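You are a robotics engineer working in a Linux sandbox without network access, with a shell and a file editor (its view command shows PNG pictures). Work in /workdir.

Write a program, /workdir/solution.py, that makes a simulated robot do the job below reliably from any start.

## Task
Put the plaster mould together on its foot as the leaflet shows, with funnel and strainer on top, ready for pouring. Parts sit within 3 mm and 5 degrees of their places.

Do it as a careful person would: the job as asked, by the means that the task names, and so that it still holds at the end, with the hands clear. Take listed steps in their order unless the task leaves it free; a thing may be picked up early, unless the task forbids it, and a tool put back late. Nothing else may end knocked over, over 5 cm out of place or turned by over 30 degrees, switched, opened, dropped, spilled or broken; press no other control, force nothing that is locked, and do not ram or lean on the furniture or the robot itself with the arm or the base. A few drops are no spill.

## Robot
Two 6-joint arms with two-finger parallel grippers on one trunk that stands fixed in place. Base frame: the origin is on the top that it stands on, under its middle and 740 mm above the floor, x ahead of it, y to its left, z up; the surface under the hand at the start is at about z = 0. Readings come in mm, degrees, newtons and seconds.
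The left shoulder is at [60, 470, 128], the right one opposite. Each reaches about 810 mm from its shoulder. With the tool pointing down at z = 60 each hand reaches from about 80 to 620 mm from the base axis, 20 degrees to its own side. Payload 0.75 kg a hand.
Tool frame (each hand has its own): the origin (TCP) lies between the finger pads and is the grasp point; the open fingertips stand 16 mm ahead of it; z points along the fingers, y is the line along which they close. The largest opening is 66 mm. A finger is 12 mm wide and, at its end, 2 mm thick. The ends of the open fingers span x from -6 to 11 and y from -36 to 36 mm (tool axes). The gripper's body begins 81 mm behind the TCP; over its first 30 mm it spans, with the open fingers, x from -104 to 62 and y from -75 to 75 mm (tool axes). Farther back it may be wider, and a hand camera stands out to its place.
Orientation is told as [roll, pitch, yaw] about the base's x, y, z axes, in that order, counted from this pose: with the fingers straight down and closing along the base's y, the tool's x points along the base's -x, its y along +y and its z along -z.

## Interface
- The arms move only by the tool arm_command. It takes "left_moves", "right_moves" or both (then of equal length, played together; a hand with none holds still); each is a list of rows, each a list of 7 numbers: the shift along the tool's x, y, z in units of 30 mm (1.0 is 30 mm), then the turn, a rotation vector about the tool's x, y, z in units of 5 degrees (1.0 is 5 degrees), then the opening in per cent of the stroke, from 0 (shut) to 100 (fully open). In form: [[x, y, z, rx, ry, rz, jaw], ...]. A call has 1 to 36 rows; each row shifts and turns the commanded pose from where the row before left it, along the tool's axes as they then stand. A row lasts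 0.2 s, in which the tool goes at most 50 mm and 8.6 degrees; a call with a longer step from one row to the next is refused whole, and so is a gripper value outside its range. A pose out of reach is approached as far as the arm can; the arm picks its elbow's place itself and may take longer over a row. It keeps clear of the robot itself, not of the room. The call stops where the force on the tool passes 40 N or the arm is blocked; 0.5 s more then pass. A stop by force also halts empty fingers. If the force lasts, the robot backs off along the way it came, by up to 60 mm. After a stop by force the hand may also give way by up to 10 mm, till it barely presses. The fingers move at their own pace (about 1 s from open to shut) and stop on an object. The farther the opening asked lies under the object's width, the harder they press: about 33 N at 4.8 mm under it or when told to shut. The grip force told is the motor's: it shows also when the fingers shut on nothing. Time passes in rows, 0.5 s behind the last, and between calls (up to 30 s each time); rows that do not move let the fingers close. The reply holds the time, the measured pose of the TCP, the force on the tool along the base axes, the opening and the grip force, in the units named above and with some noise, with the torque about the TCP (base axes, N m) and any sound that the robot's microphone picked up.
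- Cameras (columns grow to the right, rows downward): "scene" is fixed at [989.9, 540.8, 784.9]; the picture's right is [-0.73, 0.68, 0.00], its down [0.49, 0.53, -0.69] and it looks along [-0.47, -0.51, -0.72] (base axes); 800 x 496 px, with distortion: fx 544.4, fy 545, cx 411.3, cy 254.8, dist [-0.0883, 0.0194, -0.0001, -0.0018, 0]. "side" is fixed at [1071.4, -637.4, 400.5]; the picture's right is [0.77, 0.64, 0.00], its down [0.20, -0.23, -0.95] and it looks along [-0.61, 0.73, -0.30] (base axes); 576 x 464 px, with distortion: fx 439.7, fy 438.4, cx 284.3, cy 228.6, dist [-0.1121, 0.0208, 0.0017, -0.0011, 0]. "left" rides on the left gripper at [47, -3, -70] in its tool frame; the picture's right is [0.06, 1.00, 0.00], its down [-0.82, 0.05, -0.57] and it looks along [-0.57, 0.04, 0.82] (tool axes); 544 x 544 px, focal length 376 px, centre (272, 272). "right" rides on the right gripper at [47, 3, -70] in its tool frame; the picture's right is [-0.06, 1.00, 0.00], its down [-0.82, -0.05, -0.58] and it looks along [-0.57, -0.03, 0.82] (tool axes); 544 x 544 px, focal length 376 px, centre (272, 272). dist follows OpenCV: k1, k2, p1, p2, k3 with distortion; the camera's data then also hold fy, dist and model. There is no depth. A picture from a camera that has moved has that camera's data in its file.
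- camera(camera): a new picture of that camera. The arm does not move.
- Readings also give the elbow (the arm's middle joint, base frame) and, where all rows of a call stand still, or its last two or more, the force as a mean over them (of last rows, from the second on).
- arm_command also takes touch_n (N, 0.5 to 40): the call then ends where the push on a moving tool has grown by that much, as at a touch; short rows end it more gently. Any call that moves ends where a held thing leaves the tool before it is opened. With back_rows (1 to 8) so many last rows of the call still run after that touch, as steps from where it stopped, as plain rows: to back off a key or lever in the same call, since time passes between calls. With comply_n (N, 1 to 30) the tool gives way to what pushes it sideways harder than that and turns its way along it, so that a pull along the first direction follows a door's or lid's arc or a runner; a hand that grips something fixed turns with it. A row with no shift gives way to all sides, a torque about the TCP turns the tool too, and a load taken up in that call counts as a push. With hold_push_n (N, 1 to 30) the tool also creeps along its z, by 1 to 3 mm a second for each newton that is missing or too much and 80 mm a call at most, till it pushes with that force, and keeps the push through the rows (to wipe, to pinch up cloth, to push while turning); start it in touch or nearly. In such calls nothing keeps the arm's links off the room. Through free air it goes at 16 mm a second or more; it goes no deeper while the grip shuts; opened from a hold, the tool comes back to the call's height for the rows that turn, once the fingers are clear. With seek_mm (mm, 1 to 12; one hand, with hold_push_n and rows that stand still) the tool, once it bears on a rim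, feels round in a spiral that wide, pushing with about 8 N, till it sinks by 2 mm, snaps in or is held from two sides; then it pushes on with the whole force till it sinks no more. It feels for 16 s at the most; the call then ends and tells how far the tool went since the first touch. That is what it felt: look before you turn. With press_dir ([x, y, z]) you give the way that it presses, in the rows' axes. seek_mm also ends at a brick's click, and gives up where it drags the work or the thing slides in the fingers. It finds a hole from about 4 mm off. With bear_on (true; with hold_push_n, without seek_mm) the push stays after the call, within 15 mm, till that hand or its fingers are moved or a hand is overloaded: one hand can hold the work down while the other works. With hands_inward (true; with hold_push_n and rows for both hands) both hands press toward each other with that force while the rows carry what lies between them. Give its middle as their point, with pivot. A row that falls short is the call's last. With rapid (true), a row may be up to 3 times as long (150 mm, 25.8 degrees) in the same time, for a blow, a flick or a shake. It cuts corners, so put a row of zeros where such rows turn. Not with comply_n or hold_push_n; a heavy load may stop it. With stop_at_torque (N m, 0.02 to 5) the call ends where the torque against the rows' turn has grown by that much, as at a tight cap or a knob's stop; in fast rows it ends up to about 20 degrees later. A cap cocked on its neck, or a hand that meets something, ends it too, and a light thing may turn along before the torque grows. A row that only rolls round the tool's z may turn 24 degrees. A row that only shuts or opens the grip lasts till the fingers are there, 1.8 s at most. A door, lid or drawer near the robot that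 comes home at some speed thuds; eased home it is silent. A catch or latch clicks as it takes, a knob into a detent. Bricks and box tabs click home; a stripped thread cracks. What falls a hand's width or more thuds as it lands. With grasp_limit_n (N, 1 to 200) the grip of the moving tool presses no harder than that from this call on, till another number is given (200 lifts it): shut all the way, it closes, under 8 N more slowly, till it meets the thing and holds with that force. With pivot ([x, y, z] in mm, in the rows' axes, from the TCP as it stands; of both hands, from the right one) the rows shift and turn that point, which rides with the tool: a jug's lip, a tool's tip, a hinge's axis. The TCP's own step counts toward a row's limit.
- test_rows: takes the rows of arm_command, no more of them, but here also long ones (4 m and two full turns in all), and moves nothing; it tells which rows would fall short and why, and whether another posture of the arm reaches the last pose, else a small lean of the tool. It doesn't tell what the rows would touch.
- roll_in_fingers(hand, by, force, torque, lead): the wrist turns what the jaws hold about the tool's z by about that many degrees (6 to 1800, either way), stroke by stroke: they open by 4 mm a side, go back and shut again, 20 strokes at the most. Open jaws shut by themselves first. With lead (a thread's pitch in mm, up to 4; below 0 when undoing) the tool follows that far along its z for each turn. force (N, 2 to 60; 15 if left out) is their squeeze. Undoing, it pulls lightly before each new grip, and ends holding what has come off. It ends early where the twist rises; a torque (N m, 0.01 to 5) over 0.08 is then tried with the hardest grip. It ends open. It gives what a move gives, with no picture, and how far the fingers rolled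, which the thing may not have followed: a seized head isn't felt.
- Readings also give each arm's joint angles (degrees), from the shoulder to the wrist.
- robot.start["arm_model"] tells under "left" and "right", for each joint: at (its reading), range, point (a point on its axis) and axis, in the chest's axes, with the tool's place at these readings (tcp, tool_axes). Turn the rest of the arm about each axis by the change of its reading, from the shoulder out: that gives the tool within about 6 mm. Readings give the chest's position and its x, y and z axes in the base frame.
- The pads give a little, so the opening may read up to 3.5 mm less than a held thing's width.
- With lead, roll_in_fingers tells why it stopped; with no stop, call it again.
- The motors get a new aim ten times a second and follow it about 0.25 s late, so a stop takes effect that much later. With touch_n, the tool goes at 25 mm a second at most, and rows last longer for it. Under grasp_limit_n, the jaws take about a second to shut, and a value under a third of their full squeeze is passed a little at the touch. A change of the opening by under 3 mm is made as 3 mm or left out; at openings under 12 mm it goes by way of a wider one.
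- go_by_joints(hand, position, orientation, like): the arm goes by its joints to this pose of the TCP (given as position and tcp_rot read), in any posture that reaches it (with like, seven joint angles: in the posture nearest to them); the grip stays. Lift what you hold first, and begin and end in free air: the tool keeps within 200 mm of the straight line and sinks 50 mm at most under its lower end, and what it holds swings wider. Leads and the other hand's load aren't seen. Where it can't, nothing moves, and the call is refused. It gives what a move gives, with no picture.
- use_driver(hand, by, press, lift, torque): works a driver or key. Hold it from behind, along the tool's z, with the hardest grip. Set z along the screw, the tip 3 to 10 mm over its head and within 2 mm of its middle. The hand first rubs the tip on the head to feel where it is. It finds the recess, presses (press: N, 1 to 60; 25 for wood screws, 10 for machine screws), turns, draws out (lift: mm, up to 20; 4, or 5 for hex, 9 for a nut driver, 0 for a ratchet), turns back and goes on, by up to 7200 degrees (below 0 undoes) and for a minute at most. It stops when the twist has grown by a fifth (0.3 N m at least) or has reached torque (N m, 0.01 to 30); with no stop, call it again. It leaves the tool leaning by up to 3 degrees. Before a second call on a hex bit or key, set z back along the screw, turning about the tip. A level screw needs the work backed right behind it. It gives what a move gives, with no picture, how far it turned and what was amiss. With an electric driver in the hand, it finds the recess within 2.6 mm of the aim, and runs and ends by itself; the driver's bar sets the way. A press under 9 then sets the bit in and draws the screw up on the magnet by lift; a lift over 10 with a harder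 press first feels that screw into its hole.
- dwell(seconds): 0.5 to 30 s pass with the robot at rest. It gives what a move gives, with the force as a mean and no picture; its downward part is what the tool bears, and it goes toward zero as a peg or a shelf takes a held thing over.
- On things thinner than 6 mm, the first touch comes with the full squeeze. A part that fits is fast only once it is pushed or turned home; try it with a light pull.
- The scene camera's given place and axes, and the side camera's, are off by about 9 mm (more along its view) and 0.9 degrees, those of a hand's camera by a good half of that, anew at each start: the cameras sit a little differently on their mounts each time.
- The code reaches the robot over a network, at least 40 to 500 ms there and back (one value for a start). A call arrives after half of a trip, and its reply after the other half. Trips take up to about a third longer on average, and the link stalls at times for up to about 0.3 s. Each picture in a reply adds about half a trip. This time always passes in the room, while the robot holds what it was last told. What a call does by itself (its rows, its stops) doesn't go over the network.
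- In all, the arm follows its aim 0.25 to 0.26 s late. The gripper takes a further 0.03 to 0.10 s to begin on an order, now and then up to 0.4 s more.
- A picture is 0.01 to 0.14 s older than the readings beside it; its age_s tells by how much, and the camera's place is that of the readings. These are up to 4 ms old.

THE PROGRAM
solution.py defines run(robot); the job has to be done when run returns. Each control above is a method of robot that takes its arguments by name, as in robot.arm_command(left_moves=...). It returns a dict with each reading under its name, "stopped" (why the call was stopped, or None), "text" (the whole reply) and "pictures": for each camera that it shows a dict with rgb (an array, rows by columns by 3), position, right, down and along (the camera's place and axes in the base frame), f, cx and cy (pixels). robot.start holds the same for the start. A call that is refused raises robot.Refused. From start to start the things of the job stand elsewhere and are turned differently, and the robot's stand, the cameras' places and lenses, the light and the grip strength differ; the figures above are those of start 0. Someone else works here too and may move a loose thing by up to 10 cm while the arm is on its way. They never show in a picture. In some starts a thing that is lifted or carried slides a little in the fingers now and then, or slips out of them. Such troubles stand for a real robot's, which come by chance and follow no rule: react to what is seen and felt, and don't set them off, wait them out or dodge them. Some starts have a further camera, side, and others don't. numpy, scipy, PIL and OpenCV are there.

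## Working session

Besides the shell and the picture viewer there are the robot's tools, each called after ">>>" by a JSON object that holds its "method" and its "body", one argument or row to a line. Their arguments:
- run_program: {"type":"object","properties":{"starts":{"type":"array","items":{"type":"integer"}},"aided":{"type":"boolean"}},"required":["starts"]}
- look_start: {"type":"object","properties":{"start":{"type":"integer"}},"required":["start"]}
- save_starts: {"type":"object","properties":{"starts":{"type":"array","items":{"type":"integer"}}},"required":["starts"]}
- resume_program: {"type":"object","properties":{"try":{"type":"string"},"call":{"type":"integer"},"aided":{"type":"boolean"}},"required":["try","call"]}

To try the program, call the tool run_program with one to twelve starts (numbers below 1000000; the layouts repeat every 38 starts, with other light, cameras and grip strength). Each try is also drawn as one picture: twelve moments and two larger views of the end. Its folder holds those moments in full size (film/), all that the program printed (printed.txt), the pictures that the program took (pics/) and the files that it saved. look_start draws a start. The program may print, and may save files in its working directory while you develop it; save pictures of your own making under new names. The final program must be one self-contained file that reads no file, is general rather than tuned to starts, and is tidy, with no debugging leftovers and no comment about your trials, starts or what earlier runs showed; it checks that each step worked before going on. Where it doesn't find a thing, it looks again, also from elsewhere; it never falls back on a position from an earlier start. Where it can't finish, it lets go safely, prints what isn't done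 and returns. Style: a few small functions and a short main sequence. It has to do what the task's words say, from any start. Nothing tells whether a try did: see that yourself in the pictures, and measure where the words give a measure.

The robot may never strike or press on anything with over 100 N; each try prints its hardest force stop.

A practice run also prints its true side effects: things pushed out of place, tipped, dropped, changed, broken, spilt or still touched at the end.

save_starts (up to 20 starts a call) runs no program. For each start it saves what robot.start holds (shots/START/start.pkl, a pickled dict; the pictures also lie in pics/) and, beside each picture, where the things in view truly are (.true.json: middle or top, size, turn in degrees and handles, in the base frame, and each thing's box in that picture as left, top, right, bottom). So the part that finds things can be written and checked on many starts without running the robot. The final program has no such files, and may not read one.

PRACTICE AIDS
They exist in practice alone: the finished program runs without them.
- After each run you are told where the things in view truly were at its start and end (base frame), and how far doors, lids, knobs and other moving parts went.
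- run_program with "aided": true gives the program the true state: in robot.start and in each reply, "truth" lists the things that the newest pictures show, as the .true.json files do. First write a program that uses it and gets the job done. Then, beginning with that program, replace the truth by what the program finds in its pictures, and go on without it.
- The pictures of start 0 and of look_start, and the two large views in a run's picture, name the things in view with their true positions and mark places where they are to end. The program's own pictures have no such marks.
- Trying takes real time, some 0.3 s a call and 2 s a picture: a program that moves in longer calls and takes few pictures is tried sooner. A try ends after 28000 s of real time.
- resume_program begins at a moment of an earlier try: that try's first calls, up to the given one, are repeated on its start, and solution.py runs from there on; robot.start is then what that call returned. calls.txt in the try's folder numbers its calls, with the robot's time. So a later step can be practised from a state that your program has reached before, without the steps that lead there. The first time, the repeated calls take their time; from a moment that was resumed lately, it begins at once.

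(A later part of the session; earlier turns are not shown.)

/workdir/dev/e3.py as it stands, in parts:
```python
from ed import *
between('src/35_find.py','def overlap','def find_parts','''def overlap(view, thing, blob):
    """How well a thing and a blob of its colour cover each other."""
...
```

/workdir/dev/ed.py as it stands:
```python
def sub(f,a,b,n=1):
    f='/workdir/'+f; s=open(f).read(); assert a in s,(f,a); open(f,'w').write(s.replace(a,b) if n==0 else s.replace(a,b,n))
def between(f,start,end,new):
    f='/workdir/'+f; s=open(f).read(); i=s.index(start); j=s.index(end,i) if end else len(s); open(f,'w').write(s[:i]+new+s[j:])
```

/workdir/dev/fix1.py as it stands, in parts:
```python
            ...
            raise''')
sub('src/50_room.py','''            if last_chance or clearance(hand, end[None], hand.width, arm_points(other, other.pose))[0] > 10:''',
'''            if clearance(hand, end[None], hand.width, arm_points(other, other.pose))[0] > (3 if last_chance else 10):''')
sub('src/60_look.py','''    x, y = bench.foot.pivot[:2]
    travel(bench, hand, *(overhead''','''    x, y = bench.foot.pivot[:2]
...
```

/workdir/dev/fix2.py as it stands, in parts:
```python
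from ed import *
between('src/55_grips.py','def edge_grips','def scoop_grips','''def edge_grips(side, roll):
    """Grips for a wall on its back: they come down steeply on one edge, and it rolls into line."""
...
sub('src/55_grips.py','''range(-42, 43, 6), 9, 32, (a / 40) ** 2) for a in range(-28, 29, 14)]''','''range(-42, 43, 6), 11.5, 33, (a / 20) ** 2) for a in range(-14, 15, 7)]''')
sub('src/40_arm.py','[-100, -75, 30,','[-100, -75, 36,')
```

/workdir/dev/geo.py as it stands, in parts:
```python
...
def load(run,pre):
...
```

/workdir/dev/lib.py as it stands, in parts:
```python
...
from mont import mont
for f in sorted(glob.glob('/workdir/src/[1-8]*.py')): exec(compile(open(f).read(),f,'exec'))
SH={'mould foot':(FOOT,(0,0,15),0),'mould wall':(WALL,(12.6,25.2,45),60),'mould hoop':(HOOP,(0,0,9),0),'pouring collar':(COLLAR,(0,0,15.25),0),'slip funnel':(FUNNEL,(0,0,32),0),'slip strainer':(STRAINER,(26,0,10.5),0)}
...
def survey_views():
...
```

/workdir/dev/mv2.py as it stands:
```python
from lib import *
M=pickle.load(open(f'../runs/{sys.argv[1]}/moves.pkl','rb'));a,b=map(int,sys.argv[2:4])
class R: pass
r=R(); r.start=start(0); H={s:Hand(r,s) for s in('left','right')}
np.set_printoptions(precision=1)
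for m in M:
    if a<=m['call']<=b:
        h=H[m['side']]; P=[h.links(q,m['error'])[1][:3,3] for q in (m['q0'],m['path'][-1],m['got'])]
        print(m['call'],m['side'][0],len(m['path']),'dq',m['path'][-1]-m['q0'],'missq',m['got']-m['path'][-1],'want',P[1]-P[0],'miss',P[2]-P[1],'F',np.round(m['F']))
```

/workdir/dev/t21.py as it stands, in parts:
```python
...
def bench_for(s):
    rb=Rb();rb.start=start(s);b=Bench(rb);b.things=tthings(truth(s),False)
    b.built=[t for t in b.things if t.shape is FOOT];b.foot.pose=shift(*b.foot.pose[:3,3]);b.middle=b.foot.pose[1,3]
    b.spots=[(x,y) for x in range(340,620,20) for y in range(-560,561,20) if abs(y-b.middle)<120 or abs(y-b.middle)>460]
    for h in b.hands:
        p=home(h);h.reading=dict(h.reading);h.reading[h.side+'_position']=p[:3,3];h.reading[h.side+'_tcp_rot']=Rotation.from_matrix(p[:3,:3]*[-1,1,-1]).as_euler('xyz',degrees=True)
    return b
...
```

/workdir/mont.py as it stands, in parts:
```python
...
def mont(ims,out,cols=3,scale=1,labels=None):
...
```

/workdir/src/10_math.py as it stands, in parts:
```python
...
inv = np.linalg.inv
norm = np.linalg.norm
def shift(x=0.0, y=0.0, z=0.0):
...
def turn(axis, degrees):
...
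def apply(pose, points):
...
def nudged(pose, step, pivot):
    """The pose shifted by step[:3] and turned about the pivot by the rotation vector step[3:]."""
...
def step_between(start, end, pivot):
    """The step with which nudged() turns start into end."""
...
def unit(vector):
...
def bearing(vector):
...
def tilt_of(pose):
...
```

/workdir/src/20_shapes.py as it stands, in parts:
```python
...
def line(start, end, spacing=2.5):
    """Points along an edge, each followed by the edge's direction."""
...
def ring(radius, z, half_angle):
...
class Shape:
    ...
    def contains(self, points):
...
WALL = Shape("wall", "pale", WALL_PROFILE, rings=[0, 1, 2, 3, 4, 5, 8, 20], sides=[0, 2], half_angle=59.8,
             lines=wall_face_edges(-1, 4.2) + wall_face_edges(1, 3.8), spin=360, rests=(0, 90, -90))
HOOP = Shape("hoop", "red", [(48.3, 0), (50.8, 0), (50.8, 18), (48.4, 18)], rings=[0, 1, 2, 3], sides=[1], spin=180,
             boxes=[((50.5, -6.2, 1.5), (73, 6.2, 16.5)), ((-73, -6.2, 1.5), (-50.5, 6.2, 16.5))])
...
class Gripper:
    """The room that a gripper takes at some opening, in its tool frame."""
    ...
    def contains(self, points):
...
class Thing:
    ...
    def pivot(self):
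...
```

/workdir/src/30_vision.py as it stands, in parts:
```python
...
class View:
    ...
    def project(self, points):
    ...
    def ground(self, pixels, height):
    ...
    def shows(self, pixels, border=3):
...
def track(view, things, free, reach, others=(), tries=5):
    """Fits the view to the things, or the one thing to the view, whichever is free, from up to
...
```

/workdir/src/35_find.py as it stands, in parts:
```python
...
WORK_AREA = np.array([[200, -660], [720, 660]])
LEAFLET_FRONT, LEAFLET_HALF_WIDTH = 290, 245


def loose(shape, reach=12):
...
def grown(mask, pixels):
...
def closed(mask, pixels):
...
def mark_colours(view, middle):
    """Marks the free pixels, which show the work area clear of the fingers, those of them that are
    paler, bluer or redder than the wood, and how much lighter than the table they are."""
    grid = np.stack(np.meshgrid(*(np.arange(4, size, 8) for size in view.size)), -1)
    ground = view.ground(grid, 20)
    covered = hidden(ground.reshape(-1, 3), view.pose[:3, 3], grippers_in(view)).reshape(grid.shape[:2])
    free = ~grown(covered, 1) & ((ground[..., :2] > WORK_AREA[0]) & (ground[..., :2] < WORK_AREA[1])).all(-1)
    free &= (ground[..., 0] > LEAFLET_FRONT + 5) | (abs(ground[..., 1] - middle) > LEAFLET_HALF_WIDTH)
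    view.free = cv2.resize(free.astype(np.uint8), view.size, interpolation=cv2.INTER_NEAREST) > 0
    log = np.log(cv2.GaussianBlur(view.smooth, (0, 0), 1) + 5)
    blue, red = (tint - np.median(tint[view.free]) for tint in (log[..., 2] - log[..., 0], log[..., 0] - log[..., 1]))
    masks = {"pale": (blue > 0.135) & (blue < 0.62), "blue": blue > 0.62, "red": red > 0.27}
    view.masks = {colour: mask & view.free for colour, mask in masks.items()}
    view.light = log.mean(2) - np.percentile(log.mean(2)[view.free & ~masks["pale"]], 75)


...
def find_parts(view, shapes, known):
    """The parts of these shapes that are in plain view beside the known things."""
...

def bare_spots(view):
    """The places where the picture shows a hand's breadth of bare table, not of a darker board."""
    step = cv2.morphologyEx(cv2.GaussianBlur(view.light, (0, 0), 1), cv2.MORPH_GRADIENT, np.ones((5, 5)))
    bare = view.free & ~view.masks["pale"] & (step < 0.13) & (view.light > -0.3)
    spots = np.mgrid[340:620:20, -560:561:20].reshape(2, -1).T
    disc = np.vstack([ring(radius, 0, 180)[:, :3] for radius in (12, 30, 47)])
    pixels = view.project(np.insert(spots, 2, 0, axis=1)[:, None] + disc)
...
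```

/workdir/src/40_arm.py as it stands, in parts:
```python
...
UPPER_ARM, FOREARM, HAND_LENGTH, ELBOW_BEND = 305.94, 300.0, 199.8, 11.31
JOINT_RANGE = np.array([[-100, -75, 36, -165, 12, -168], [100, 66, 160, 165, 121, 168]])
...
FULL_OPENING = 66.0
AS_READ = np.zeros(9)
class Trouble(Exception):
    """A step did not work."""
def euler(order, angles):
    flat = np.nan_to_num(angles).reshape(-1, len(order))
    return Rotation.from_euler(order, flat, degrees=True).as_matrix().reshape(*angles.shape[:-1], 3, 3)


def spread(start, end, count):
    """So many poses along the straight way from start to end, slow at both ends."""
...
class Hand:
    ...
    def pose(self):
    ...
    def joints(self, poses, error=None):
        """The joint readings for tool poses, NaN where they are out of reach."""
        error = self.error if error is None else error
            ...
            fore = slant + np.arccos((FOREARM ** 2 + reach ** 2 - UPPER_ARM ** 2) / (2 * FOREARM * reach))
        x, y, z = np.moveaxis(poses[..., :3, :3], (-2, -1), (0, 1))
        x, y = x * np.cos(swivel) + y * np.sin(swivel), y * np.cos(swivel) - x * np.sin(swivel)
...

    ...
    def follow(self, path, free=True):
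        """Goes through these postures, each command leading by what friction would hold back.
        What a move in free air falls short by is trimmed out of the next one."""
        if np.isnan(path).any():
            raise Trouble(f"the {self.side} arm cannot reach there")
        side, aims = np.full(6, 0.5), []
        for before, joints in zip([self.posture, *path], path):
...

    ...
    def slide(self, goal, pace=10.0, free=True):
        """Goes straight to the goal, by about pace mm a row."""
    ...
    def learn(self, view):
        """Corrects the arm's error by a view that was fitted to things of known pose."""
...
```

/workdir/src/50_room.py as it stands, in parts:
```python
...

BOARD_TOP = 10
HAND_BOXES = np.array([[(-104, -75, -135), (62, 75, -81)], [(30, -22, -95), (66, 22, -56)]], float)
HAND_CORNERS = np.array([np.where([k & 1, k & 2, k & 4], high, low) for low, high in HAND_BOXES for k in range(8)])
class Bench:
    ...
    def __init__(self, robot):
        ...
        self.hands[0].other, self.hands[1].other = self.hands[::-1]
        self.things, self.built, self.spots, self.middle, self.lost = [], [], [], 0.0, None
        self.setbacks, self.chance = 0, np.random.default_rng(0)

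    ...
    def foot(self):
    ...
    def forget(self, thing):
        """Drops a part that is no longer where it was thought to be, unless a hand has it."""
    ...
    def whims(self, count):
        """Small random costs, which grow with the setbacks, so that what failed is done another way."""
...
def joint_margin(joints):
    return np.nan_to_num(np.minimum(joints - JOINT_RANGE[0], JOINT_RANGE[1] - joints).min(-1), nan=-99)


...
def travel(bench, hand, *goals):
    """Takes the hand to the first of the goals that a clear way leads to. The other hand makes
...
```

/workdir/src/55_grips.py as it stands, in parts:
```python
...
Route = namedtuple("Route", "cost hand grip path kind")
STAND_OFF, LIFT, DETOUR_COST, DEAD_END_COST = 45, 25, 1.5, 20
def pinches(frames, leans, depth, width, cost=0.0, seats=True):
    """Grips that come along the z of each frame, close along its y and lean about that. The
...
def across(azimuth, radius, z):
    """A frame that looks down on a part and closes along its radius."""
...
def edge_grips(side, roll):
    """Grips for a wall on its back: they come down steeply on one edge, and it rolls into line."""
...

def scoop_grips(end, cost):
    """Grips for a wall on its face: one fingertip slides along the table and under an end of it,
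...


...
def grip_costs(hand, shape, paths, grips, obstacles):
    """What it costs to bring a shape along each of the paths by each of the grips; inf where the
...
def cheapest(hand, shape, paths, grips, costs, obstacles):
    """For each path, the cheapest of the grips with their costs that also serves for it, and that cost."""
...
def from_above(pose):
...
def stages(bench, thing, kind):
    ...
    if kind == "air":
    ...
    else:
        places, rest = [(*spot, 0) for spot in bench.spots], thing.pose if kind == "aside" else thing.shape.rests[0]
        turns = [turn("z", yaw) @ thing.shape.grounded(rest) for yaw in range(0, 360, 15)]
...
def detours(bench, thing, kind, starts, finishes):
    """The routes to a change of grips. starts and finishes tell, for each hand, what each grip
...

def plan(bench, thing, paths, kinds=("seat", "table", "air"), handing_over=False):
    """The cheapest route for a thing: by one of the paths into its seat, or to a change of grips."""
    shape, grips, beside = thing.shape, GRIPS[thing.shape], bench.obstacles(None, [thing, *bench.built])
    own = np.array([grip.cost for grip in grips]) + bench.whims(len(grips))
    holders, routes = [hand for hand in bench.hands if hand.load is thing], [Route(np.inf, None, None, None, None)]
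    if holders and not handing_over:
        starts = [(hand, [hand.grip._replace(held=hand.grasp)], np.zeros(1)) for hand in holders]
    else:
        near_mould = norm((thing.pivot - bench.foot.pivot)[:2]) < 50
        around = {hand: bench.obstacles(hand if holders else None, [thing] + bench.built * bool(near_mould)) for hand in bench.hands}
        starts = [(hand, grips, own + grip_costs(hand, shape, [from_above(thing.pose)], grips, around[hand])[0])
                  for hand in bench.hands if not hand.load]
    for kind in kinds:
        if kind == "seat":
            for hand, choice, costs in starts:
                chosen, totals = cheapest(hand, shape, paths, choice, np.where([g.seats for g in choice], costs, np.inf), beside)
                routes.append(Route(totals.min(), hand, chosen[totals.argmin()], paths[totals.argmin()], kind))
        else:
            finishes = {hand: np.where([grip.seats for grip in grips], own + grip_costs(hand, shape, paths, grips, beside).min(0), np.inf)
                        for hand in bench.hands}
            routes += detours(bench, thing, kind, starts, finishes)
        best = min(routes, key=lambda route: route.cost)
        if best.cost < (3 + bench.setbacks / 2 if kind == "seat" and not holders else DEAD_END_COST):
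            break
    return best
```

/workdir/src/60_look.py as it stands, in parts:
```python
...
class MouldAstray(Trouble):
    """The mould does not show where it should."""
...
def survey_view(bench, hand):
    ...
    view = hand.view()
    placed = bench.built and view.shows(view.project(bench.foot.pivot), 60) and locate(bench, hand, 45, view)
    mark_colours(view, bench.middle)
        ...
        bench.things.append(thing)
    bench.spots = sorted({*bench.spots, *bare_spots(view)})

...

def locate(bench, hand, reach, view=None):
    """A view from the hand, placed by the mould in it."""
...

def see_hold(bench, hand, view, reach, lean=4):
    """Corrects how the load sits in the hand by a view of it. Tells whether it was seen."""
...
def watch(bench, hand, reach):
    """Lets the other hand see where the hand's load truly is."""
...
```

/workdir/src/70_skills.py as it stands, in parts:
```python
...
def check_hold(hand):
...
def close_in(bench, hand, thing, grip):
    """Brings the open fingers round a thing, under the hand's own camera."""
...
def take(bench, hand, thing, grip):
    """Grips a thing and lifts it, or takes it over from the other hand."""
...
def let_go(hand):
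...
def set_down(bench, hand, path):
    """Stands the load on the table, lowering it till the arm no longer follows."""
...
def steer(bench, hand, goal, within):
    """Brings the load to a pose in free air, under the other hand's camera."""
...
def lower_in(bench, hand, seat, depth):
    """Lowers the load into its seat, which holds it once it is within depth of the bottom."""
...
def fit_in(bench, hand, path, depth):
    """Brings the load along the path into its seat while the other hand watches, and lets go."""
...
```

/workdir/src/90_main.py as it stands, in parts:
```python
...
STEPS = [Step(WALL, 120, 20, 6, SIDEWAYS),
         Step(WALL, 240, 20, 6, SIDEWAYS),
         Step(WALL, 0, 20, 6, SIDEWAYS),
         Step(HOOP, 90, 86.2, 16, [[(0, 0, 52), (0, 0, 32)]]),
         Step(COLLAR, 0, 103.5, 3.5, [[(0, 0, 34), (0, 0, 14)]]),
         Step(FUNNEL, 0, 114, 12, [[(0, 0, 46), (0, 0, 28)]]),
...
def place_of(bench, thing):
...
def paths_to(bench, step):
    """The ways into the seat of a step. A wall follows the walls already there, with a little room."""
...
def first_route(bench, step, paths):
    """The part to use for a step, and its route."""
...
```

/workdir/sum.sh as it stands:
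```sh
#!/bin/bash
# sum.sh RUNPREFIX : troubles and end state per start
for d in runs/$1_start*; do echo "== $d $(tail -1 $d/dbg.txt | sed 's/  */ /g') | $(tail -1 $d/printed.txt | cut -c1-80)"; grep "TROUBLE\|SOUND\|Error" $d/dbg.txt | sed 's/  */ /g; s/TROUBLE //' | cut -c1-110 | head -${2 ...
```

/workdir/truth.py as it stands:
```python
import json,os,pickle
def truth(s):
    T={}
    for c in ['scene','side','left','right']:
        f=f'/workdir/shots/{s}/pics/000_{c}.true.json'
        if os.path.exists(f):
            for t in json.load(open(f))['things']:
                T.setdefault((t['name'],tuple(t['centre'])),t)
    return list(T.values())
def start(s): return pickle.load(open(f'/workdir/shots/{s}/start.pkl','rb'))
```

View /workdir/v/m.png

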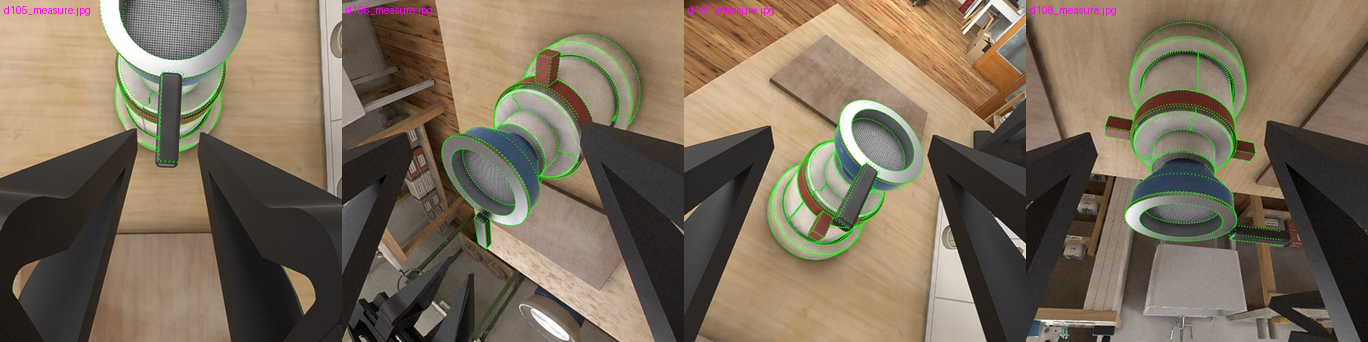

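```bash
cd /workdir
cat > dev/fix3.py <<'E'
from ed import *
# reach clamp
sub('src/40_arm.py','''    flat = np.nan_to_num(angles).reshape(-1, len(order))
    return Rotation.from_euler(order, flat, degrees=True).as_matrix().reshape(*angles.shape[:-1], 3, 3)''',
'''    turns = Rotation.from_euler(order, angles.reshape(-1, len(order)), degrees=True)
    return turns.as_matrix().reshape(*angles.shape[:-1], 3, 3)''')
between('src/40_arm.py','        """The joint readings for tool poses, NaN','        x, y, z = np.moveaxis(poses[..., :3, :3]','''        """The joint readings for tool poses; those of a stretched arm where they are out of reach."""
        error = self.error if error is None else error
        x, y, z = np.moveaxis(poses[..., :3, 3] - HAND_LENGTH * poses[..., :3, 2] - self.shoulder - error[6:], -1, 0)
        swivel, slant = np.arctan2(y, x), np.arctan2(np.hypot(x, y), z)
        reach = np.sqrt(x * x + y * y + z * z).clip(10, UPPER_ARM + FOREARM - (5 if error is not AS_READ else 0.01))
        upper = slant - np.arccos((UPPER_ARM ** 2 + reach ** 2 - FOREARM ** 2) / (2 * UPPER_ARM * reach))
        fore = slant + np.arccos((FOREARM ** 2 + reach ** 2 - UPPER_ARM ** 2) / (2 * FOREARM * reach))
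''')
sub('src/40_arm.py','(5 if error is not AS_READ else 0.01)','2')
sub('src/40_arm.py','''        if np.isnan(path).any():
            raise Trouble(f"the {self.side} arm cannot reach there")
''','')
sub('src/50_room.py','''    return np.nan_to_num(np.minimum(joints - JOINT_RANGE[0], JOINT_RANGE[1] - joints).min(-1), nan=-99)''','''    return np.minimum(joints - JOINT_RANGE[0], JOINT_RANGE[1] - joints).min(-1)''')
# boards
sub('src/50_room.py','''        self.things, self.built, self.spots, self.middle, self.lost = [], [], [], 0.0, None''','''        self.things, self.built, self.spots, self.boards, self.middle, self.lost = [], [], set(), set(), 0.0, None''')
between('src/35_find.py','def bare_spots','','''def places_in(view, mask, spacing, outline):
    """The places of a grid on the table round which all points of the outline show in the mask."""
    places = np.mgrid[340:640:spacing, -560:561:spacing, 0:1].reshape(3, -1).T
    pixels = view.project(places[:, None] + outline)
    seen = view.shows(pixels).all(1)
    columns, rows = np.moveaxis(pixels[seen].astype(int), -1, 0)
    return {tuple(place) for place in places[seen][mask[rows, columns].mean(1) > 0.995]}


def bare_spots(view):
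    """The places where the picture shows a hand's breadth of bare table."""
    step = cv2.morphologyEx(cv2.GaussianBlur(view.light, (0, 0), 1), cv2.MORPH_GRADIENT, np.ones((5, 5)))
    bare = view.free & ~view.masks["pale"] & (step < 0.13) & (view.light > BOARD_SHADE)
    return places_in(view, bare, 20, np.vstack([ring(radius, 0, 180)[:, :3] for radius in (12, 30, 47)]))


def board_spots(view):
    """The places where the picture shows a board, which is darker than the table."""
    dark = view.free & (view.light < BOARD_SHADE)
    return places_in(view, ~closed(~dark, 12), 10, [(0, 0, BOARD_TOP)])


''')
sub('src/35_find.py','LEAFLET_FRONT, LEAFLET_HALF_WIDTH = 290, 245\n','LEAFLET_FRONT, LEAFLET_HALF_WIDTH = 290, 245\nBOARD_TOP, BOARD_SHADE = 10, -0.3\n')
sub('src/35_find.py','340:640:spacing','340:621:spacing')
sub('src/50_room.py','BOARD_TOP = 10\n','')
sub('src/60_look.py','''    bench.spots = sorted({*bench.spots, *bare_spots(view)})''','''    bench.spots |= bare_spots(view)
    bench.boards |= board_spots(view)''')
sub('src/55_grips.py','places, rest = [(*spot, 0) for spot in bench.spots], thing.pose','places, rest = sorted(bench.spots), thing.pose')
# survey does not insist on the mould
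sub('src/60_look.py','''    placed = bench.built and view.shows(view.project(bench.foot.pivot), 60) and locate(bench, hand, 45, view)''',
'''    placed = bench.built and view.shows(view.project(bench.foot.pivot), 60) and take_bearings(bench, hand, view, 45)''')
between('src/60_look.py','def locate','def see_hold','''def take_bearings(bench, hand, view, reach):
    """Places a view by the mould in it, and learns the hand's error from that. Tells whether it did."""
    if track(view, bench.built, view, reach, bench.things) < 0.35:
        view.pose = view.expected
        return False
    hand.learn(view)
    return True


def locate(bench, hand, reach):
    """A view from the hand, placed by the mould in it."""
    view = hand.view()
    if not take_bearings(bench, hand, view, reach):
        raise MouldAstray("the mould is not where it was")
    return view


''')
# grips
between('src/55_grips.py','def scoop_grips','    HOOP:','''def scoop_grips():
    """Grips for a wall on its face: one fingertip slides along the table and under its upper end,
    which tips up into line."""
    tip = shift(11.4, 0, 75.5)
    grips = pinches([tip @ turn("y", 31) @ across(0, FULL_OPENING / 2, 0)], [0], 0, 31, 5, seats=False)
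    held = pinches([tip @ across(0, 21, 0)], [0], 0, 31)
    return [grip._replace(held=level.pose, lead_in=shift(3, 0, 18) @ grip.pose, opening=FULL_OPENING)
            for grip, level in zip(grips, held)]


FLIP = turn("x", 180)
TOUCHES = pinches([shift(50.9, 0, 33) @ turn("y", -90) @ turn("z", 90)], (-30, -15, 0, 15, 30), -6, 34)
GRIPS = {
    WALL: [grip for a in range(-14, 15, 7) for lean in range(-42, 43, 6)
           for grip in pinches([across(a, 30.6, 83)], [lean], 11.5 - (lean / 27) ** 2, 33, (a / 20) ** 2)]
    + [grip for side in (-1, 1) for roll in (15, 28) for grip in edge_grips(side, roll)] + scoop_grips(),
''')
between('src/55_grips.py','def plan(','','''def swivels(bench, thing, obstacles):
    """The routes that turn a wall where it lies, with two fingertips on its back, till it can be gripped."""
    offsets = [np.zeros(3)] + [apply(turn("z", way), (22, 0, 0)) for way in range(0, 360, 60)]
    steps = np.array([[*offset, 0, 0, angle] for offset in offsets for angle in range(-90, 91, 15)])
    paths = [[thing.pose, nudged(thing.pose, step, thing.pivot)] for step in steps]
    room = norm((obstacles[:, :3] - thing.pivot - steps[:, None, :3])[..., :2], axis=2).min(1)
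    ends = [from_above(path[-1]) for path in paths]
    after = np.min([grip_costs(hand, WALL, ends, scoop_grips(), obstacles) for hand in bench.hands], (0, 2))
    effort = 3 * np.minimum(after, 3) + norm(steps, axis=1) / 60 + np.maximum(0, 66 - room) / 8 + bench.whims(len(steps))
    for hand in bench.hands:
        rolls = hand.joints(np.array(paths)[:, :, None] @ np.array([grip.pose for grip in TOUCHES]))[..., 5]
        before = grip_costs(hand, WALL, [from_above(thing.pose)], TOUCHES, obstacles) + [grip.cost for grip in TOUCHES]
        costs = before + grip_costs(hand, WALL, paths, TOUCHES, obstacles) + effort[:, None]
        costs[abs(rolls[:, 1] - rolls[:, 0]) > 180] = np.inf
        path, grip = np.unravel_index(costs.argmin(), costs.shape)
        yield Route(costs.min(), hand, TOUCHES[grip], paths[path], "swivel")


def surroundings(bench, thing, hand):
    """What to keep clear of in gripping a thing. A wall that lies on the table is gripped so low
    that the boards count too."""
    in_mould = norm((thing.pivot - bench.foot.pivot)[:2]) < 50
    obstacles = bench.obstacles(hand if hand.other.load else None, [thing] + bench.built * bool(in_mould))
    floor = apply(thing.pose, thing.shape.hull)[:, 2].min()
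    if thing.shape is WALL and tilt_of(thing.pose) > 45 and floor < BOARD_TOP / 2:
        boards = [(x, y, floor + BOARD_TOP, 0) for x, y, _ in bench.boards if norm(thing.pivot[:2] - (x, y)) < 160]
        return np.vstack([obstacles, *boards])
    return obstacles


def seating(bench, grips, seat):
    """0 for each grip with which a part can be put into the seat, inf if a finger would touch the mould."""
    skin = np.vstack([apply(inv(seat) @ thing.pose, thing.shape.skin) for thing in bench.built[-2:]])
    return np.array([0 if grip.seats and not Gripper(grip.width, 0).contains(apply(inv(grip.held), skin)).any() else np.inf
                     for grip in grips])


def plan(bench, thing, paths, kinds=("seat", "table", "air", "swivel"), handing_over=False):
    """The cheapest route for a thing: by one of the paths into its seat, or to a change of grips."""
    shape, grips, beside = thing.shape, GRIPS[thing.shape], bench.obstacles(None, [thing, *bench.built])
    own = np.array([grip.cost for grip in grips]) + bench.whims(len(grips))
    holders, routes = [hand for hand in bench.hands if hand.load is thing], [Route(np.inf, None, None, None, None)]
    fits = seating(bench, grips, paths[0][-1])
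    if holders and not handing_over:
        starts = [(hand, [hand.grip], np.zeros(1)) for hand in holders]
    else:
        starts = [(hand, grips, own + grip_costs(hand, shape, [from_above(thing.pose)], grips, surroundings(bench, thing, hand))[0])
                  for hand in bench.hands if not hand.load]
''')
E
python - <<'E'
import sys; sys.path.insert(0,'/workdir/dev')
from lib import *
# which wall grips clear the neighbours (nominal geometry)?
skin=np.vstack([apply(turn('z',a),WALL.skin) for a in (120,240)])
for az in (0,7,14):
  for w in (33,35):
    out=[]
    for lean in (24,30,36,42):
        for g in pinches([across(az,30.6,83)],[lean if bearing(pinches([across(0,30.6,83)],[lean],0,33)[0].pose[:3,3])>0 else -lean],11.5-(lean/27)**2,33):
            P=g.pose@shift(y=0); P=shift(*(-(w-33)/2*unit(np.r_[np.cos(np.radians(az)),np.sin(np.radians(az)),0])))@P
            k=[dz for dz in np.arange(-6,12,0.5) if Gripper(w,0).contains(apply(inv(shift(z=dz)@P),skin)).any()]
            out.append('%d%s:%4.1f'%(lean,'c' if g.pose[2,0]<0 else 'b',max(k) if k else -9))
    print(az,w,' '.join(out))
E
```

```text
0 33 24b:-2.5 24c:-9.0 30b: 0.0 30c:-5.5 36b: 2.0 36c:-2.5 42b: 4.0 42c: 0.0
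0 35 24b:-2.5 24c:-9.0 30b: 0.0 30c:-5.5 36b: 2.0 36c:-2.5 42b: 4.0 42c: 0.0
7 33 24b:-1.5 24c:-9.0 30b: 1.0 30c:-4.0 36b: 3.0 36c:-1.5 42b: 4.5 42c: 1.0
7 35 24b:-2.5 24c:-9.0 30b: 0.0 30c:-5.5 36b: 2.0 36c:-2.5 42b: 4.0 42c: 0.0
14 33 24b:-1.0 24c:-9.0 30b: 1.0 30c:-3.5 36b: 3.0 36c:-1.5 42b: 5.0 42c: 1.0
14 35 24b:-2.0 24c:-9.0 30b: 0.0 30c:-4.5 36b: 2.0 36c:-2.5 42b: 4.0 42c: 0.0
```

```bash
cd /workdir && python - <<'E'
s=open('dev/fix3.py').read()
i=s.index("def plan(bench, thing, paths")
s=s[:i]+'''def plan(bench, thing, paths, kinds=("seat", "table", "air"), handing_over=False):
    """The cheapest route for a thing: by one of the paths into its seat, or to a change of grips."""
    shape, grips, beside = thing.shape, GRIPS[thing.shape], bench.obstacles(None, [thing, *bench.built])
    own = np.array([grip.cost for grip in grips]) + bench.whims(len(grips))
    holders, routes = [hand for hand in bench.hands if hand.load is thing], [Route(np.inf, None, None, None, None)]
    misfit = misfits(bench, grips, paths[0][-1])
    if holders and not handing_over:
        starts = [(hand, [hand.grip._replace(held=hand.grasp)], np.zeros(1)) for hand in holders]
        misfit_now = misfits(bench, [holders[0].grip], paths[0][-1])
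    else:
        misfit_now, lift = misfit, [from_above(thing.pose)]
        starts = [(hand, grips, own + grip_costs(hand, shape, lift, grips, surroundings(bench, thing, hand))[0])
                  for hand in bench.hands if not hand.load]
    for kind in kinds:
        if kind == "seat":
            for hand, choice, costs in starts:
                chosen, totals = cheapest(hand, shape, paths, choice, costs + misfit_now, beside)
                routes.append(Route(totals.min(), hand, chosen[totals.argmin()], paths[totals.argmin()], kind))
        else:
            finishes = {hand: own + misfit + grip_costs(hand, shape, paths, grips, beside).min(0) for hand in bench.hands}
            routes += detours(bench, thing, kind, starts, finishes)
        best = min(routes, key=lambda route: route.cost)
        if best.cost < (3 + bench.setbacks / 2 if kind == "seat" and not holders else DEAD_END_COST):
            break
    if not best.hand and not holders and shape is WALL and thing.pose[2, 0] > 0.9:
        return min([best, *swivels(bench, thing)], key=lambda route: route.cost)
    return best


\'\'\')
sub('src/55_grips.py','def swivels(bench, thing, obstacles):','def swivels(bench, thing):')
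sub('src/55_grips.py','    offsets = [np.zeros(3)] +','    obstacles = surroundings(bench, thing, bench.hands[0])\\n    offsets = [np.zeros(3)] +')
sub('src/55_grips.py','def seating(','def misfits(')
sub('src/55_grips.py','apply(inv(seat) @ thing.pose, thing.shape.skin) for thing in bench.built[-2:]])','apply(shift(z=1.2) @ inv(seat) @ place_of(bench, thing), thing.shape.skin) for thing in bench.built[-2:]])')
sub('src/90_main.py',\'\'\'    return min(places(bench, thing.step), key=lambda place: norm(place - thing.pose))\'\'\',
\'\'\'    return min(places(bench, thing.step), key=lambda place: norm(place - thing.pose)) if thing.step else thing.pose\'\'\')
# skills
between('src/70_skills.py','def lower_in','def fit_in',\'\'\'def lower_in(bench, hand, seat, depth):
    """Lowers the load into its seat, which holds it once it is within depth of the bottom. Where it
    comes down off centre, it is raised a little and centred anew."""
    push = 1.0
    for attempt in range(5):
        hand.slide(shift(z=-push) @ seat @ hand.grasp, pace=3, free=False)
        check_hold(hand)
        watch(bench, hand, 6)
        off = miss(hand.load, seat)
        centred = norm(off[:2]) < 1.6 + 0.3 * attempt and norm(off[3:]) < 2.5 + 0.5 * attempt
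        if centred and off[2] < (2.5 if attempt < 3 else depth):
            return
        if centred:
            push += min(off[2], 4)
        else:
            steer(bench, hand, shift(z=off[2] + 4) @ seat, 1.4)
    raise Trouble(f"the {hand.load.shape.name} does not go into its seat")


\'\'\')
sub('src/70_skills.py','def miss(',\'\'\'def swivel(bench, thing, route):
    """Turns a lying wall on the table, with two fingertips pressed lightly on its back."""
    hand, press = route.hand, shift(z=-24)
    close_in(bench, hand, thing, route.grip)
    motion = step_between(*route.path, route.path[0][:3, 3])
    start = thing.pose @ route.grip.pose
    hand.slide(press @ start, pace=3, free=False)
    hand.follow(hand.joints(press @ spread(start, nudged(start, motion, thing.pose[:3, 3]), 30)), free=False)
    hand.slide(hand.pose @ shift(z=-STAND_OFF))
    bench.forget(thing)


def miss(\'\'\')
sub('src/70_skills.py',\'\'\'    let_go(hand)
    thing.pose = shift(z=seat[2, 3] - thing.pose[2, 3]) @ thing.pose
\'\'\',\'\'\'    thing.step = step
    bench.built.append(thing)
    let_go(hand)
    thing.pose = shift(z=seat[2, 3] - thing.pose[2, 3]) @ thing.pose
\'\'\')
sub('src/70_skills.py','def fit_in(bench, hand, path, depth):','def fit_in(bench, hand, path, step):')
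sub('src/70_skills.py','lower_in(bench, hand, seat, depth)\\n    thing','lower_in(bench, hand, seat, step.depth)\\n    thing')
between('src/90_main.py','        if hand.load is not thing:','        route = plan(bench, thing, paths, handing',\'\'\'        if route.kind == "swivel":
            swivel(bench, thing, route)
            thing, route = first_route(bench, step, paths)
            continue
        if hand.load is not thing:
            take(bench, hand, thing, route.grip)
        elif route.kind == "table":
            set_down(bench, hand, route.path)
        elif route.kind == "air":
            travel(bench, hand, route.path[-1] @ hand.grasp)
            check_hold(hand)
            handing_over = True
        else:
            return fit_in(bench, hand, route.path, step)
\'\'\')
'''
open('dev/fix3.py','w').write(s)
E
cp -r src v/src_019; cd dev && python fix3.py && python t9.py 0 3 10 1 && python - <<'E'
from lib import *
V=list(survey_views())
ims=[]
for i in (30,35,44,56,5,80):
    s,v=V[i]; fy=[t for t in truth(s%38) if t['name']=='mould foot'][0]['centre'][1]; mark_colours(v,fy); im=v.rgb.copy()
    for p in board_spots(v): cv2.circle(im,tuple(v.project(np.add(p,(0,0,10))).astype(int).tolist()),2,(255,0,255),-1)
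    for p in bare_spots(v): cv2.circle(im,tuple(v.project(np.array(p,float)).astype(int).tolist()),3,(0,160,0),-1)
    ims.append(im)
mont(ims,'../v/m.png',3,0.7)
E
```

```text
0 40.0: Traceback (most recent call last):
  File "/workdir/dev/t9.py", line 14, in <module>
    try: r=plan(b,t,P);print(sh.name[:3],r.kind,r.hand.side[0],'%.1f'%r.cost,'' if r.kind=='seat' else r.path[-1][:3,3].round(),'%.0fs'%(time.time()-t0),end=' | ')
           ~~~~^^^^^^^
  File "/workdir/src/55_grips.py", line 172, in plan
    misfit = misfits(bench, grips, paths[0][-1])
  File "/workdir/src/55_grips.py", line 162, in misfits
    skin = np.vstack([apply(shift(z=1.2) @ inv(seat) @ place_of(bench, thing), thing.shape.skin) for thing in bench.built[-2:]])
                                                       ^^^^^^^^
NameError: name 'place_of' is not defined. Did you mean: 'places_in'?
```

View /workdir/v/m.png

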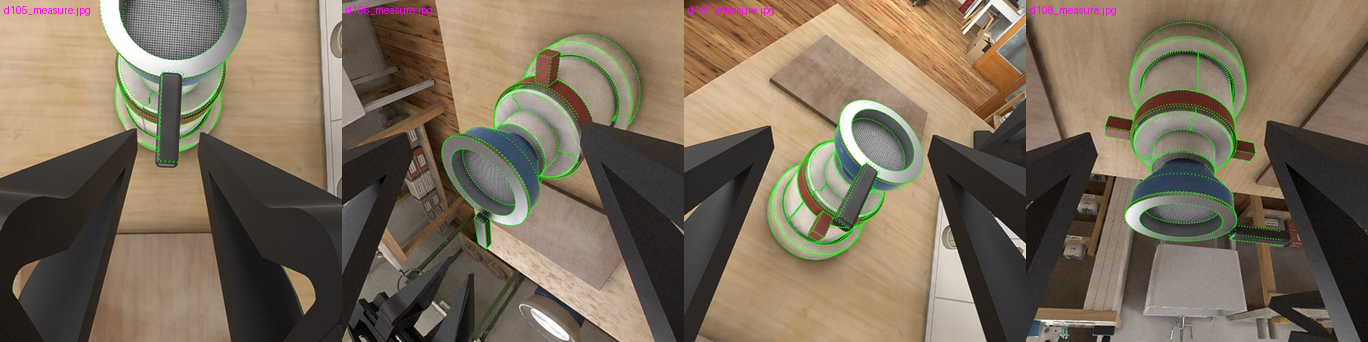

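```bash
cd /workdir/dev && sed -i "s#src/\[1-8\]\*.py#src/[1-9]*.py#" lib.py && sed -i "/^exec(open('..\/src\/90_main.py')/d; s/b.spots=\[(x,y) for/b.spots=[(x,y,0) for/" t9.py t21.py && python t9.py 0 3 10 1 && python - <<'E'
from lib import *
V=list(survey_views())
ims=[]
for i in (30,35,44,56,5,80):
    s,v=V[i]; fy=[t for t in truth(s%38) if t['name']=='mould foot'][0]['centre'][1]; mark_colours(v,fy); im=v.rgb.copy()
    for p in board_spots(v): cv2.circle(im,tuple(v.project(np.add(p,(0,0,10))).astype(int).tolist()),2,(255,0,255),-1)
    for p in bare_spots(v): cv2.circle(im,tuple(v.project(np.array(p,float)).astype(int).tolist()),3,(0,160,0),-1)
    ims.append(im)
mont(ims,'../v/m.png',3,0.7)
E
```

```text
0 40.0: wal table r 2.3 [351. -68.   0.] 1s | wal table r 2.2 [410. -60.   0.] 1s | wal table r 3.2 [354. -75.   0.] 1s | hoo seat l 0.1  0s | col seat l 0.6  0s | fun air l 3.4 [400. 210. 160.] 7s | str seat l 0.8  0s | 
3 -58.0: wal seat r 0.4  0s | wal seat r 0.4  0s | wal table r 3.0 [ 370. -160.    0.] 3s | hoo seat l 2.2  0s | col seat l 2.0  0s | fun air l 2.2 [400. 112. 160.] 6s | str seat l 2.5  0s | 
10 -10.0: wal seat r 1.6  0s | wal seat r 1.9  0s | wal table r 4.0 [ 370. -120.    0.] 2s | hoo seat l 0.9  0s | col seat l 1.4  0s | fun air l 2.9 [470. 160. 160.] 6s | str seat l 1.4  0s | 
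1 90.0: wal table r 1.8 [330.  20.   0.] 4s | wal table r 1.9 [381.  -1.   0.] 3s | wal table r 2.7 [330. -20.   0.] 2s | hoo seat l 0.0  0s | col seat l 0.2  0s | fun air l 4.4 [470.  90. 230.] 9s | str seat l 0.4  0s | Traceback (most recent call last):
  File "<stdin>", line 5, in <module>
IndexError: list index out of range
```

View /workdir/v/m.png

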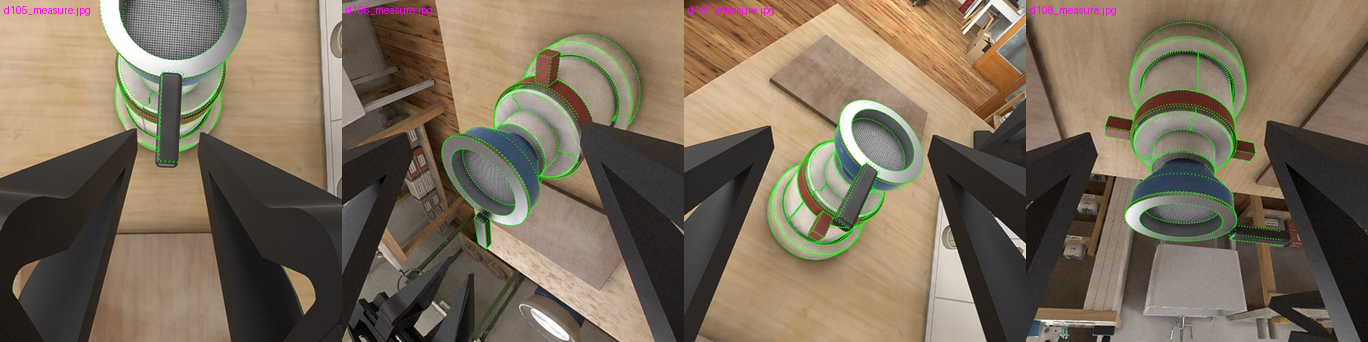

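```bash
cd /workdir/dev && cat > t24.py <<'E'
from t21 import *
V=list(survey_views()); ims=[]
for i in (30,35,44,56,5,50):
    s,v=V[i]; b=bench_for(s%38); mark_colours(v,b.middle); im=v.rgb.copy(); b.boards=board_spots(v)
    for p in b.boards: cv2.circle(im,tuple(v.project(np.add(p,(0,0,10))).astype(int).tolist()),2,(255,0,255),-1)
    for p in bare_spots(v): cv2.circle(im,tuple(v.project(np.array(p,float)).astype(int).tolist()),3,(0,160,0),-1)
    ims.append(im)
    L=[f for f in find_parts(v,[WALL],[]) if tilt_of(f.pose)>45]
    if L:
        t=L[0]; W=[o for o in b.things if o.shape is WALL]
        for o,st in zip(W,STEPS[:2]): o.pose=places(b,st)[0];o.step=st;b.built.append(o)
        b.things.append(t); t0=time.time(); r=plan(b,t,paths_to(b,STEPS[2]))
        print(s%38,t.pivot,'top toward %.0f'%bearing(t.pose[:3,2]),r.kind,'%.1f'%r.cost,r.hand and r.hand.side,r.kind=='swivel' and step_between(*r.path,t.pivot),'%.0fs'%(time.time()-t0))
mont(ims,'../v/m2.png',3,0.7)
E
python t24.py
```

```text
16 [ 555.37 -477.9    21.45] top toward -111 table 7.5 right False 1s
19 [ 577.39 -482.17   21.08] top toward -66 swivel 2.0 right [ 11.   -19.05   0.     0.     0.   -30.  ] 0s
31 [ 569.23 -482.56   20.11] top toward -90 table 9.4 right False 0s
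34 [ 544.99 -427.1    19.56] top toward -122 table 8.5 right False 0s
```

View /workdir/v/m2.png

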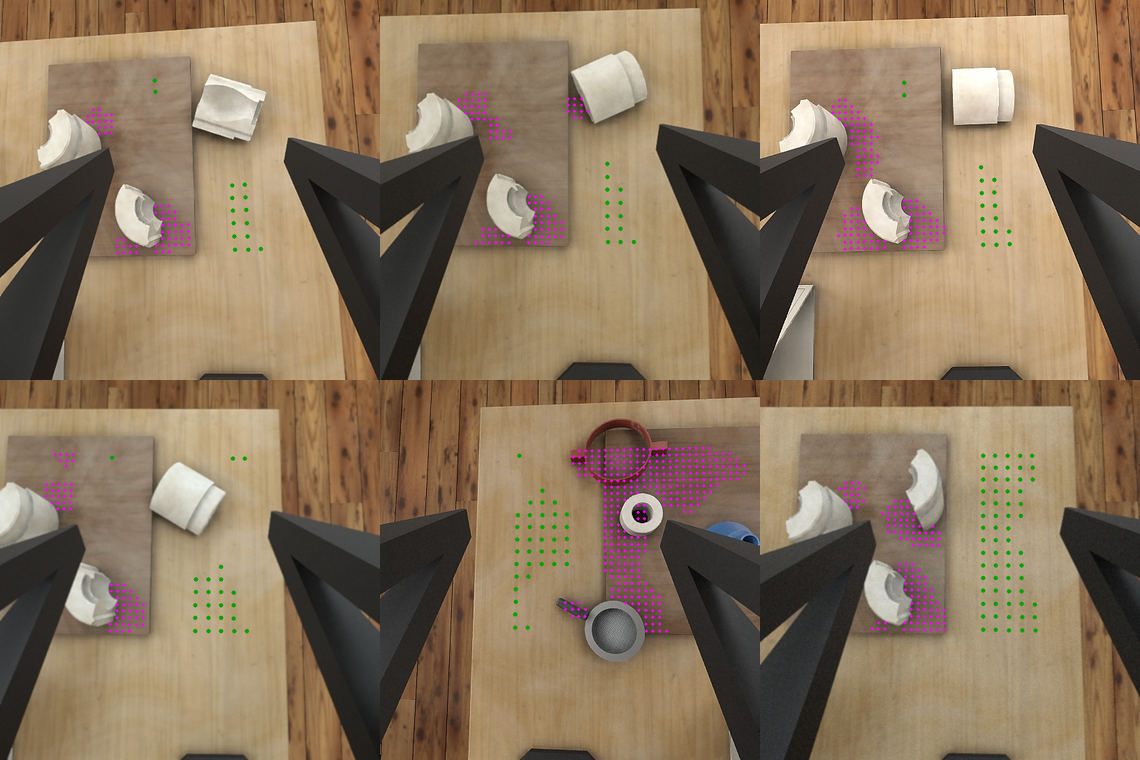

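```bash
cd /workdir/dev && cat > t25.py <<'E'
from t21 import *
V=list(survey_views()); A=[];B=[]
for s,v in V:
    T=truth(s%38); fy=[t for t in T if t['name']=='mould foot'][0]['centre'][1]; mark_colours(v,fy)
    grid=np.stack(np.meshgrid(np.arange(4,544,6),np.arange(4,544,6)),-1).reshape(-1,2); g=v.ground(grid,8)
    L=np.log(cv2.GaussianBlur(v.smooth,(0,0),2)+5)[grid[:,1],grid[:,0]]
    ok=(v.free&~grown(v.masks['pale']|v.masks['blue']|v.masks['red'],12))[grid[:,1],grid[:,0]]&(g[:,0]<670)&(abs(g[:,1])<600)
    d=np.min([np.maximum(abs(g[:,0]-495)-160,abs(g[:,1]-fy-k*290)-120) for k in(-1,1)],0)
    a,b=L[ok&(d>25)],L[ok&(d<-25)]
    if len(a)>50 and len(b)>50: m=np.median(a,0);A.append(a-m);B.append(b-m)
F={'light':[1/3]*3,'R-G':[1,-1,0],'B-G':[0,-1,1],'R+B-2G':[1,-2,1],'B-R':[-1,0,1]}
a,b=np.vstack(A),np.vstack(B); w=np.linalg.solve(np.cov(a.T)+np.cov(b.T),b.mean(0)-a.mean(0)); F['lda']=w/abs(w).max(); print(F['lda'])
np.set_printoptions(precision=3)
for k,w in F.items(): print(k,'table',np.percentile(a@w,[1,5,50,95,99]),'board',np.percentile(b@w,[1,5,50,95,99]),'per view',np.percentile([np.median(x@w) for x in B],[0,50,100]))
E
python t25.py
```

```text
[ 0.4  -1.    0.53]
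light table [-0.273 -0.154  0.     0.102  0.154] board [-0.713 -0.586 -0.297 -0.148 -0.103] per view [-0.529 -0.308 -0.21 ]
R-G table [-0.029 -0.021  0.     0.023  0.05 ] board [-0.019 -0.009  0.027  0.093  0.116] per view [0.004 0.027 0.063]
B-G table [-0.085 -0.055  0.002  0.051  0.071] board [-0.019  0.012  0.074  0.115  0.126] per view [0.039 0.071 0.106]
R+B-2G table [-0.046 -0.032  0.002  0.033  0.046] board [0.071 0.081 0.102 0.122 0.131] per view [0.075 0.104 0.122]
B-R table [-0.132 -0.078  0.002  0.072  0.099] board [-0.136 -0.077  0.048  0.12   0.14 ] per view [-0.023  0.039  0.101]
lda table [-0.021 -0.015  0.002  0.017  0.024] board [0.054 0.06  0.075 0.093 0.102] per view [0.058 0.076 0.088]
```

```bash
cd /workdir/dev && python - <<'E'
from ed import *
sub('src/35_find.py','''    view.light = log.mean(2) - np.percentile(log.mean(2)[view.free & ~masks["pale"]], 75)
''','''    wood = view.free & ~grown(masks["pale"] | masks["blue"] | masks["red"], 2)
    purple = cv2.GaussianBlur(log @ (0.4, -1, 0.53), (0, 0), 2)
    view.table = wood & (purple < np.percentile(purple[wood], 25) + 0.045)
    view.board = wood & ~view.table
''')
sub('src/35_find.py','''paler, bluer or redder than the wood, and how much lighter than the table they are."""''','''paler, bluer or redder than the wood, and which wood is the table's and which a board's."""''')
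between('src/35_find.py','def bare_spots','','''def bare_spots(view):
    """The places where the picture shows a hand's breadth of bare table."""
    return places_in(view, view.table, 20, np.vstack([ring(radius, 0, 180)[:, :3] for radius in (12, 30, 47)]))


def board_spots(view):
    return places_in(view, ~closed(~view.board, 6), 10, [(0, 0, BOARD_TOP)])


''')
sub('src/35_find.py','BOARD_TOP, BOARD_SHADE = 10, -0.3','BOARD_TOP = 10')
E
python t24.py; python - <<'E'
from t21 import *
bad=0;tot=0;bb=0;bt=0
for s,v in survey_views():
    fy=[t for t in truth(s%38) if t['name']=='mould foot'][0]['centre'][1]; mark_colours(v,fy)
    D=lambda g:np.min([np.maximum(abs(g[:,0]-495)-160,abs(g[:,1]-fy-k*290)-120) for k in(-1,1)],0)
    g=np.array(list(bare_spots(v))).reshape(-1,3); tot+=len(g); bad+=(D(g)<30).sum()
    g=np.array(list(board_spots(v))).reshape(-1,3); bt+=len(g); bb+=(D(g)>20).sum()
print(tot,bad,bt,bb)
E
```

```text
16 [ 555.37 -477.9    21.45] top toward -111 table 7.5 right False 1s
19 [ 577.39 -482.17   21.08] top toward -66 swivel 1.9 right [-11.   -19.05   0.     0.     0.   -30.  ] 0s
31 [ 569.23 -482.56   20.11] top toward -90 table 9.4 right False 0s
34 [ 544.99 -427.1    19.56] top toward -122 table 8.5 right False 0s
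2616 0 26921 32
```

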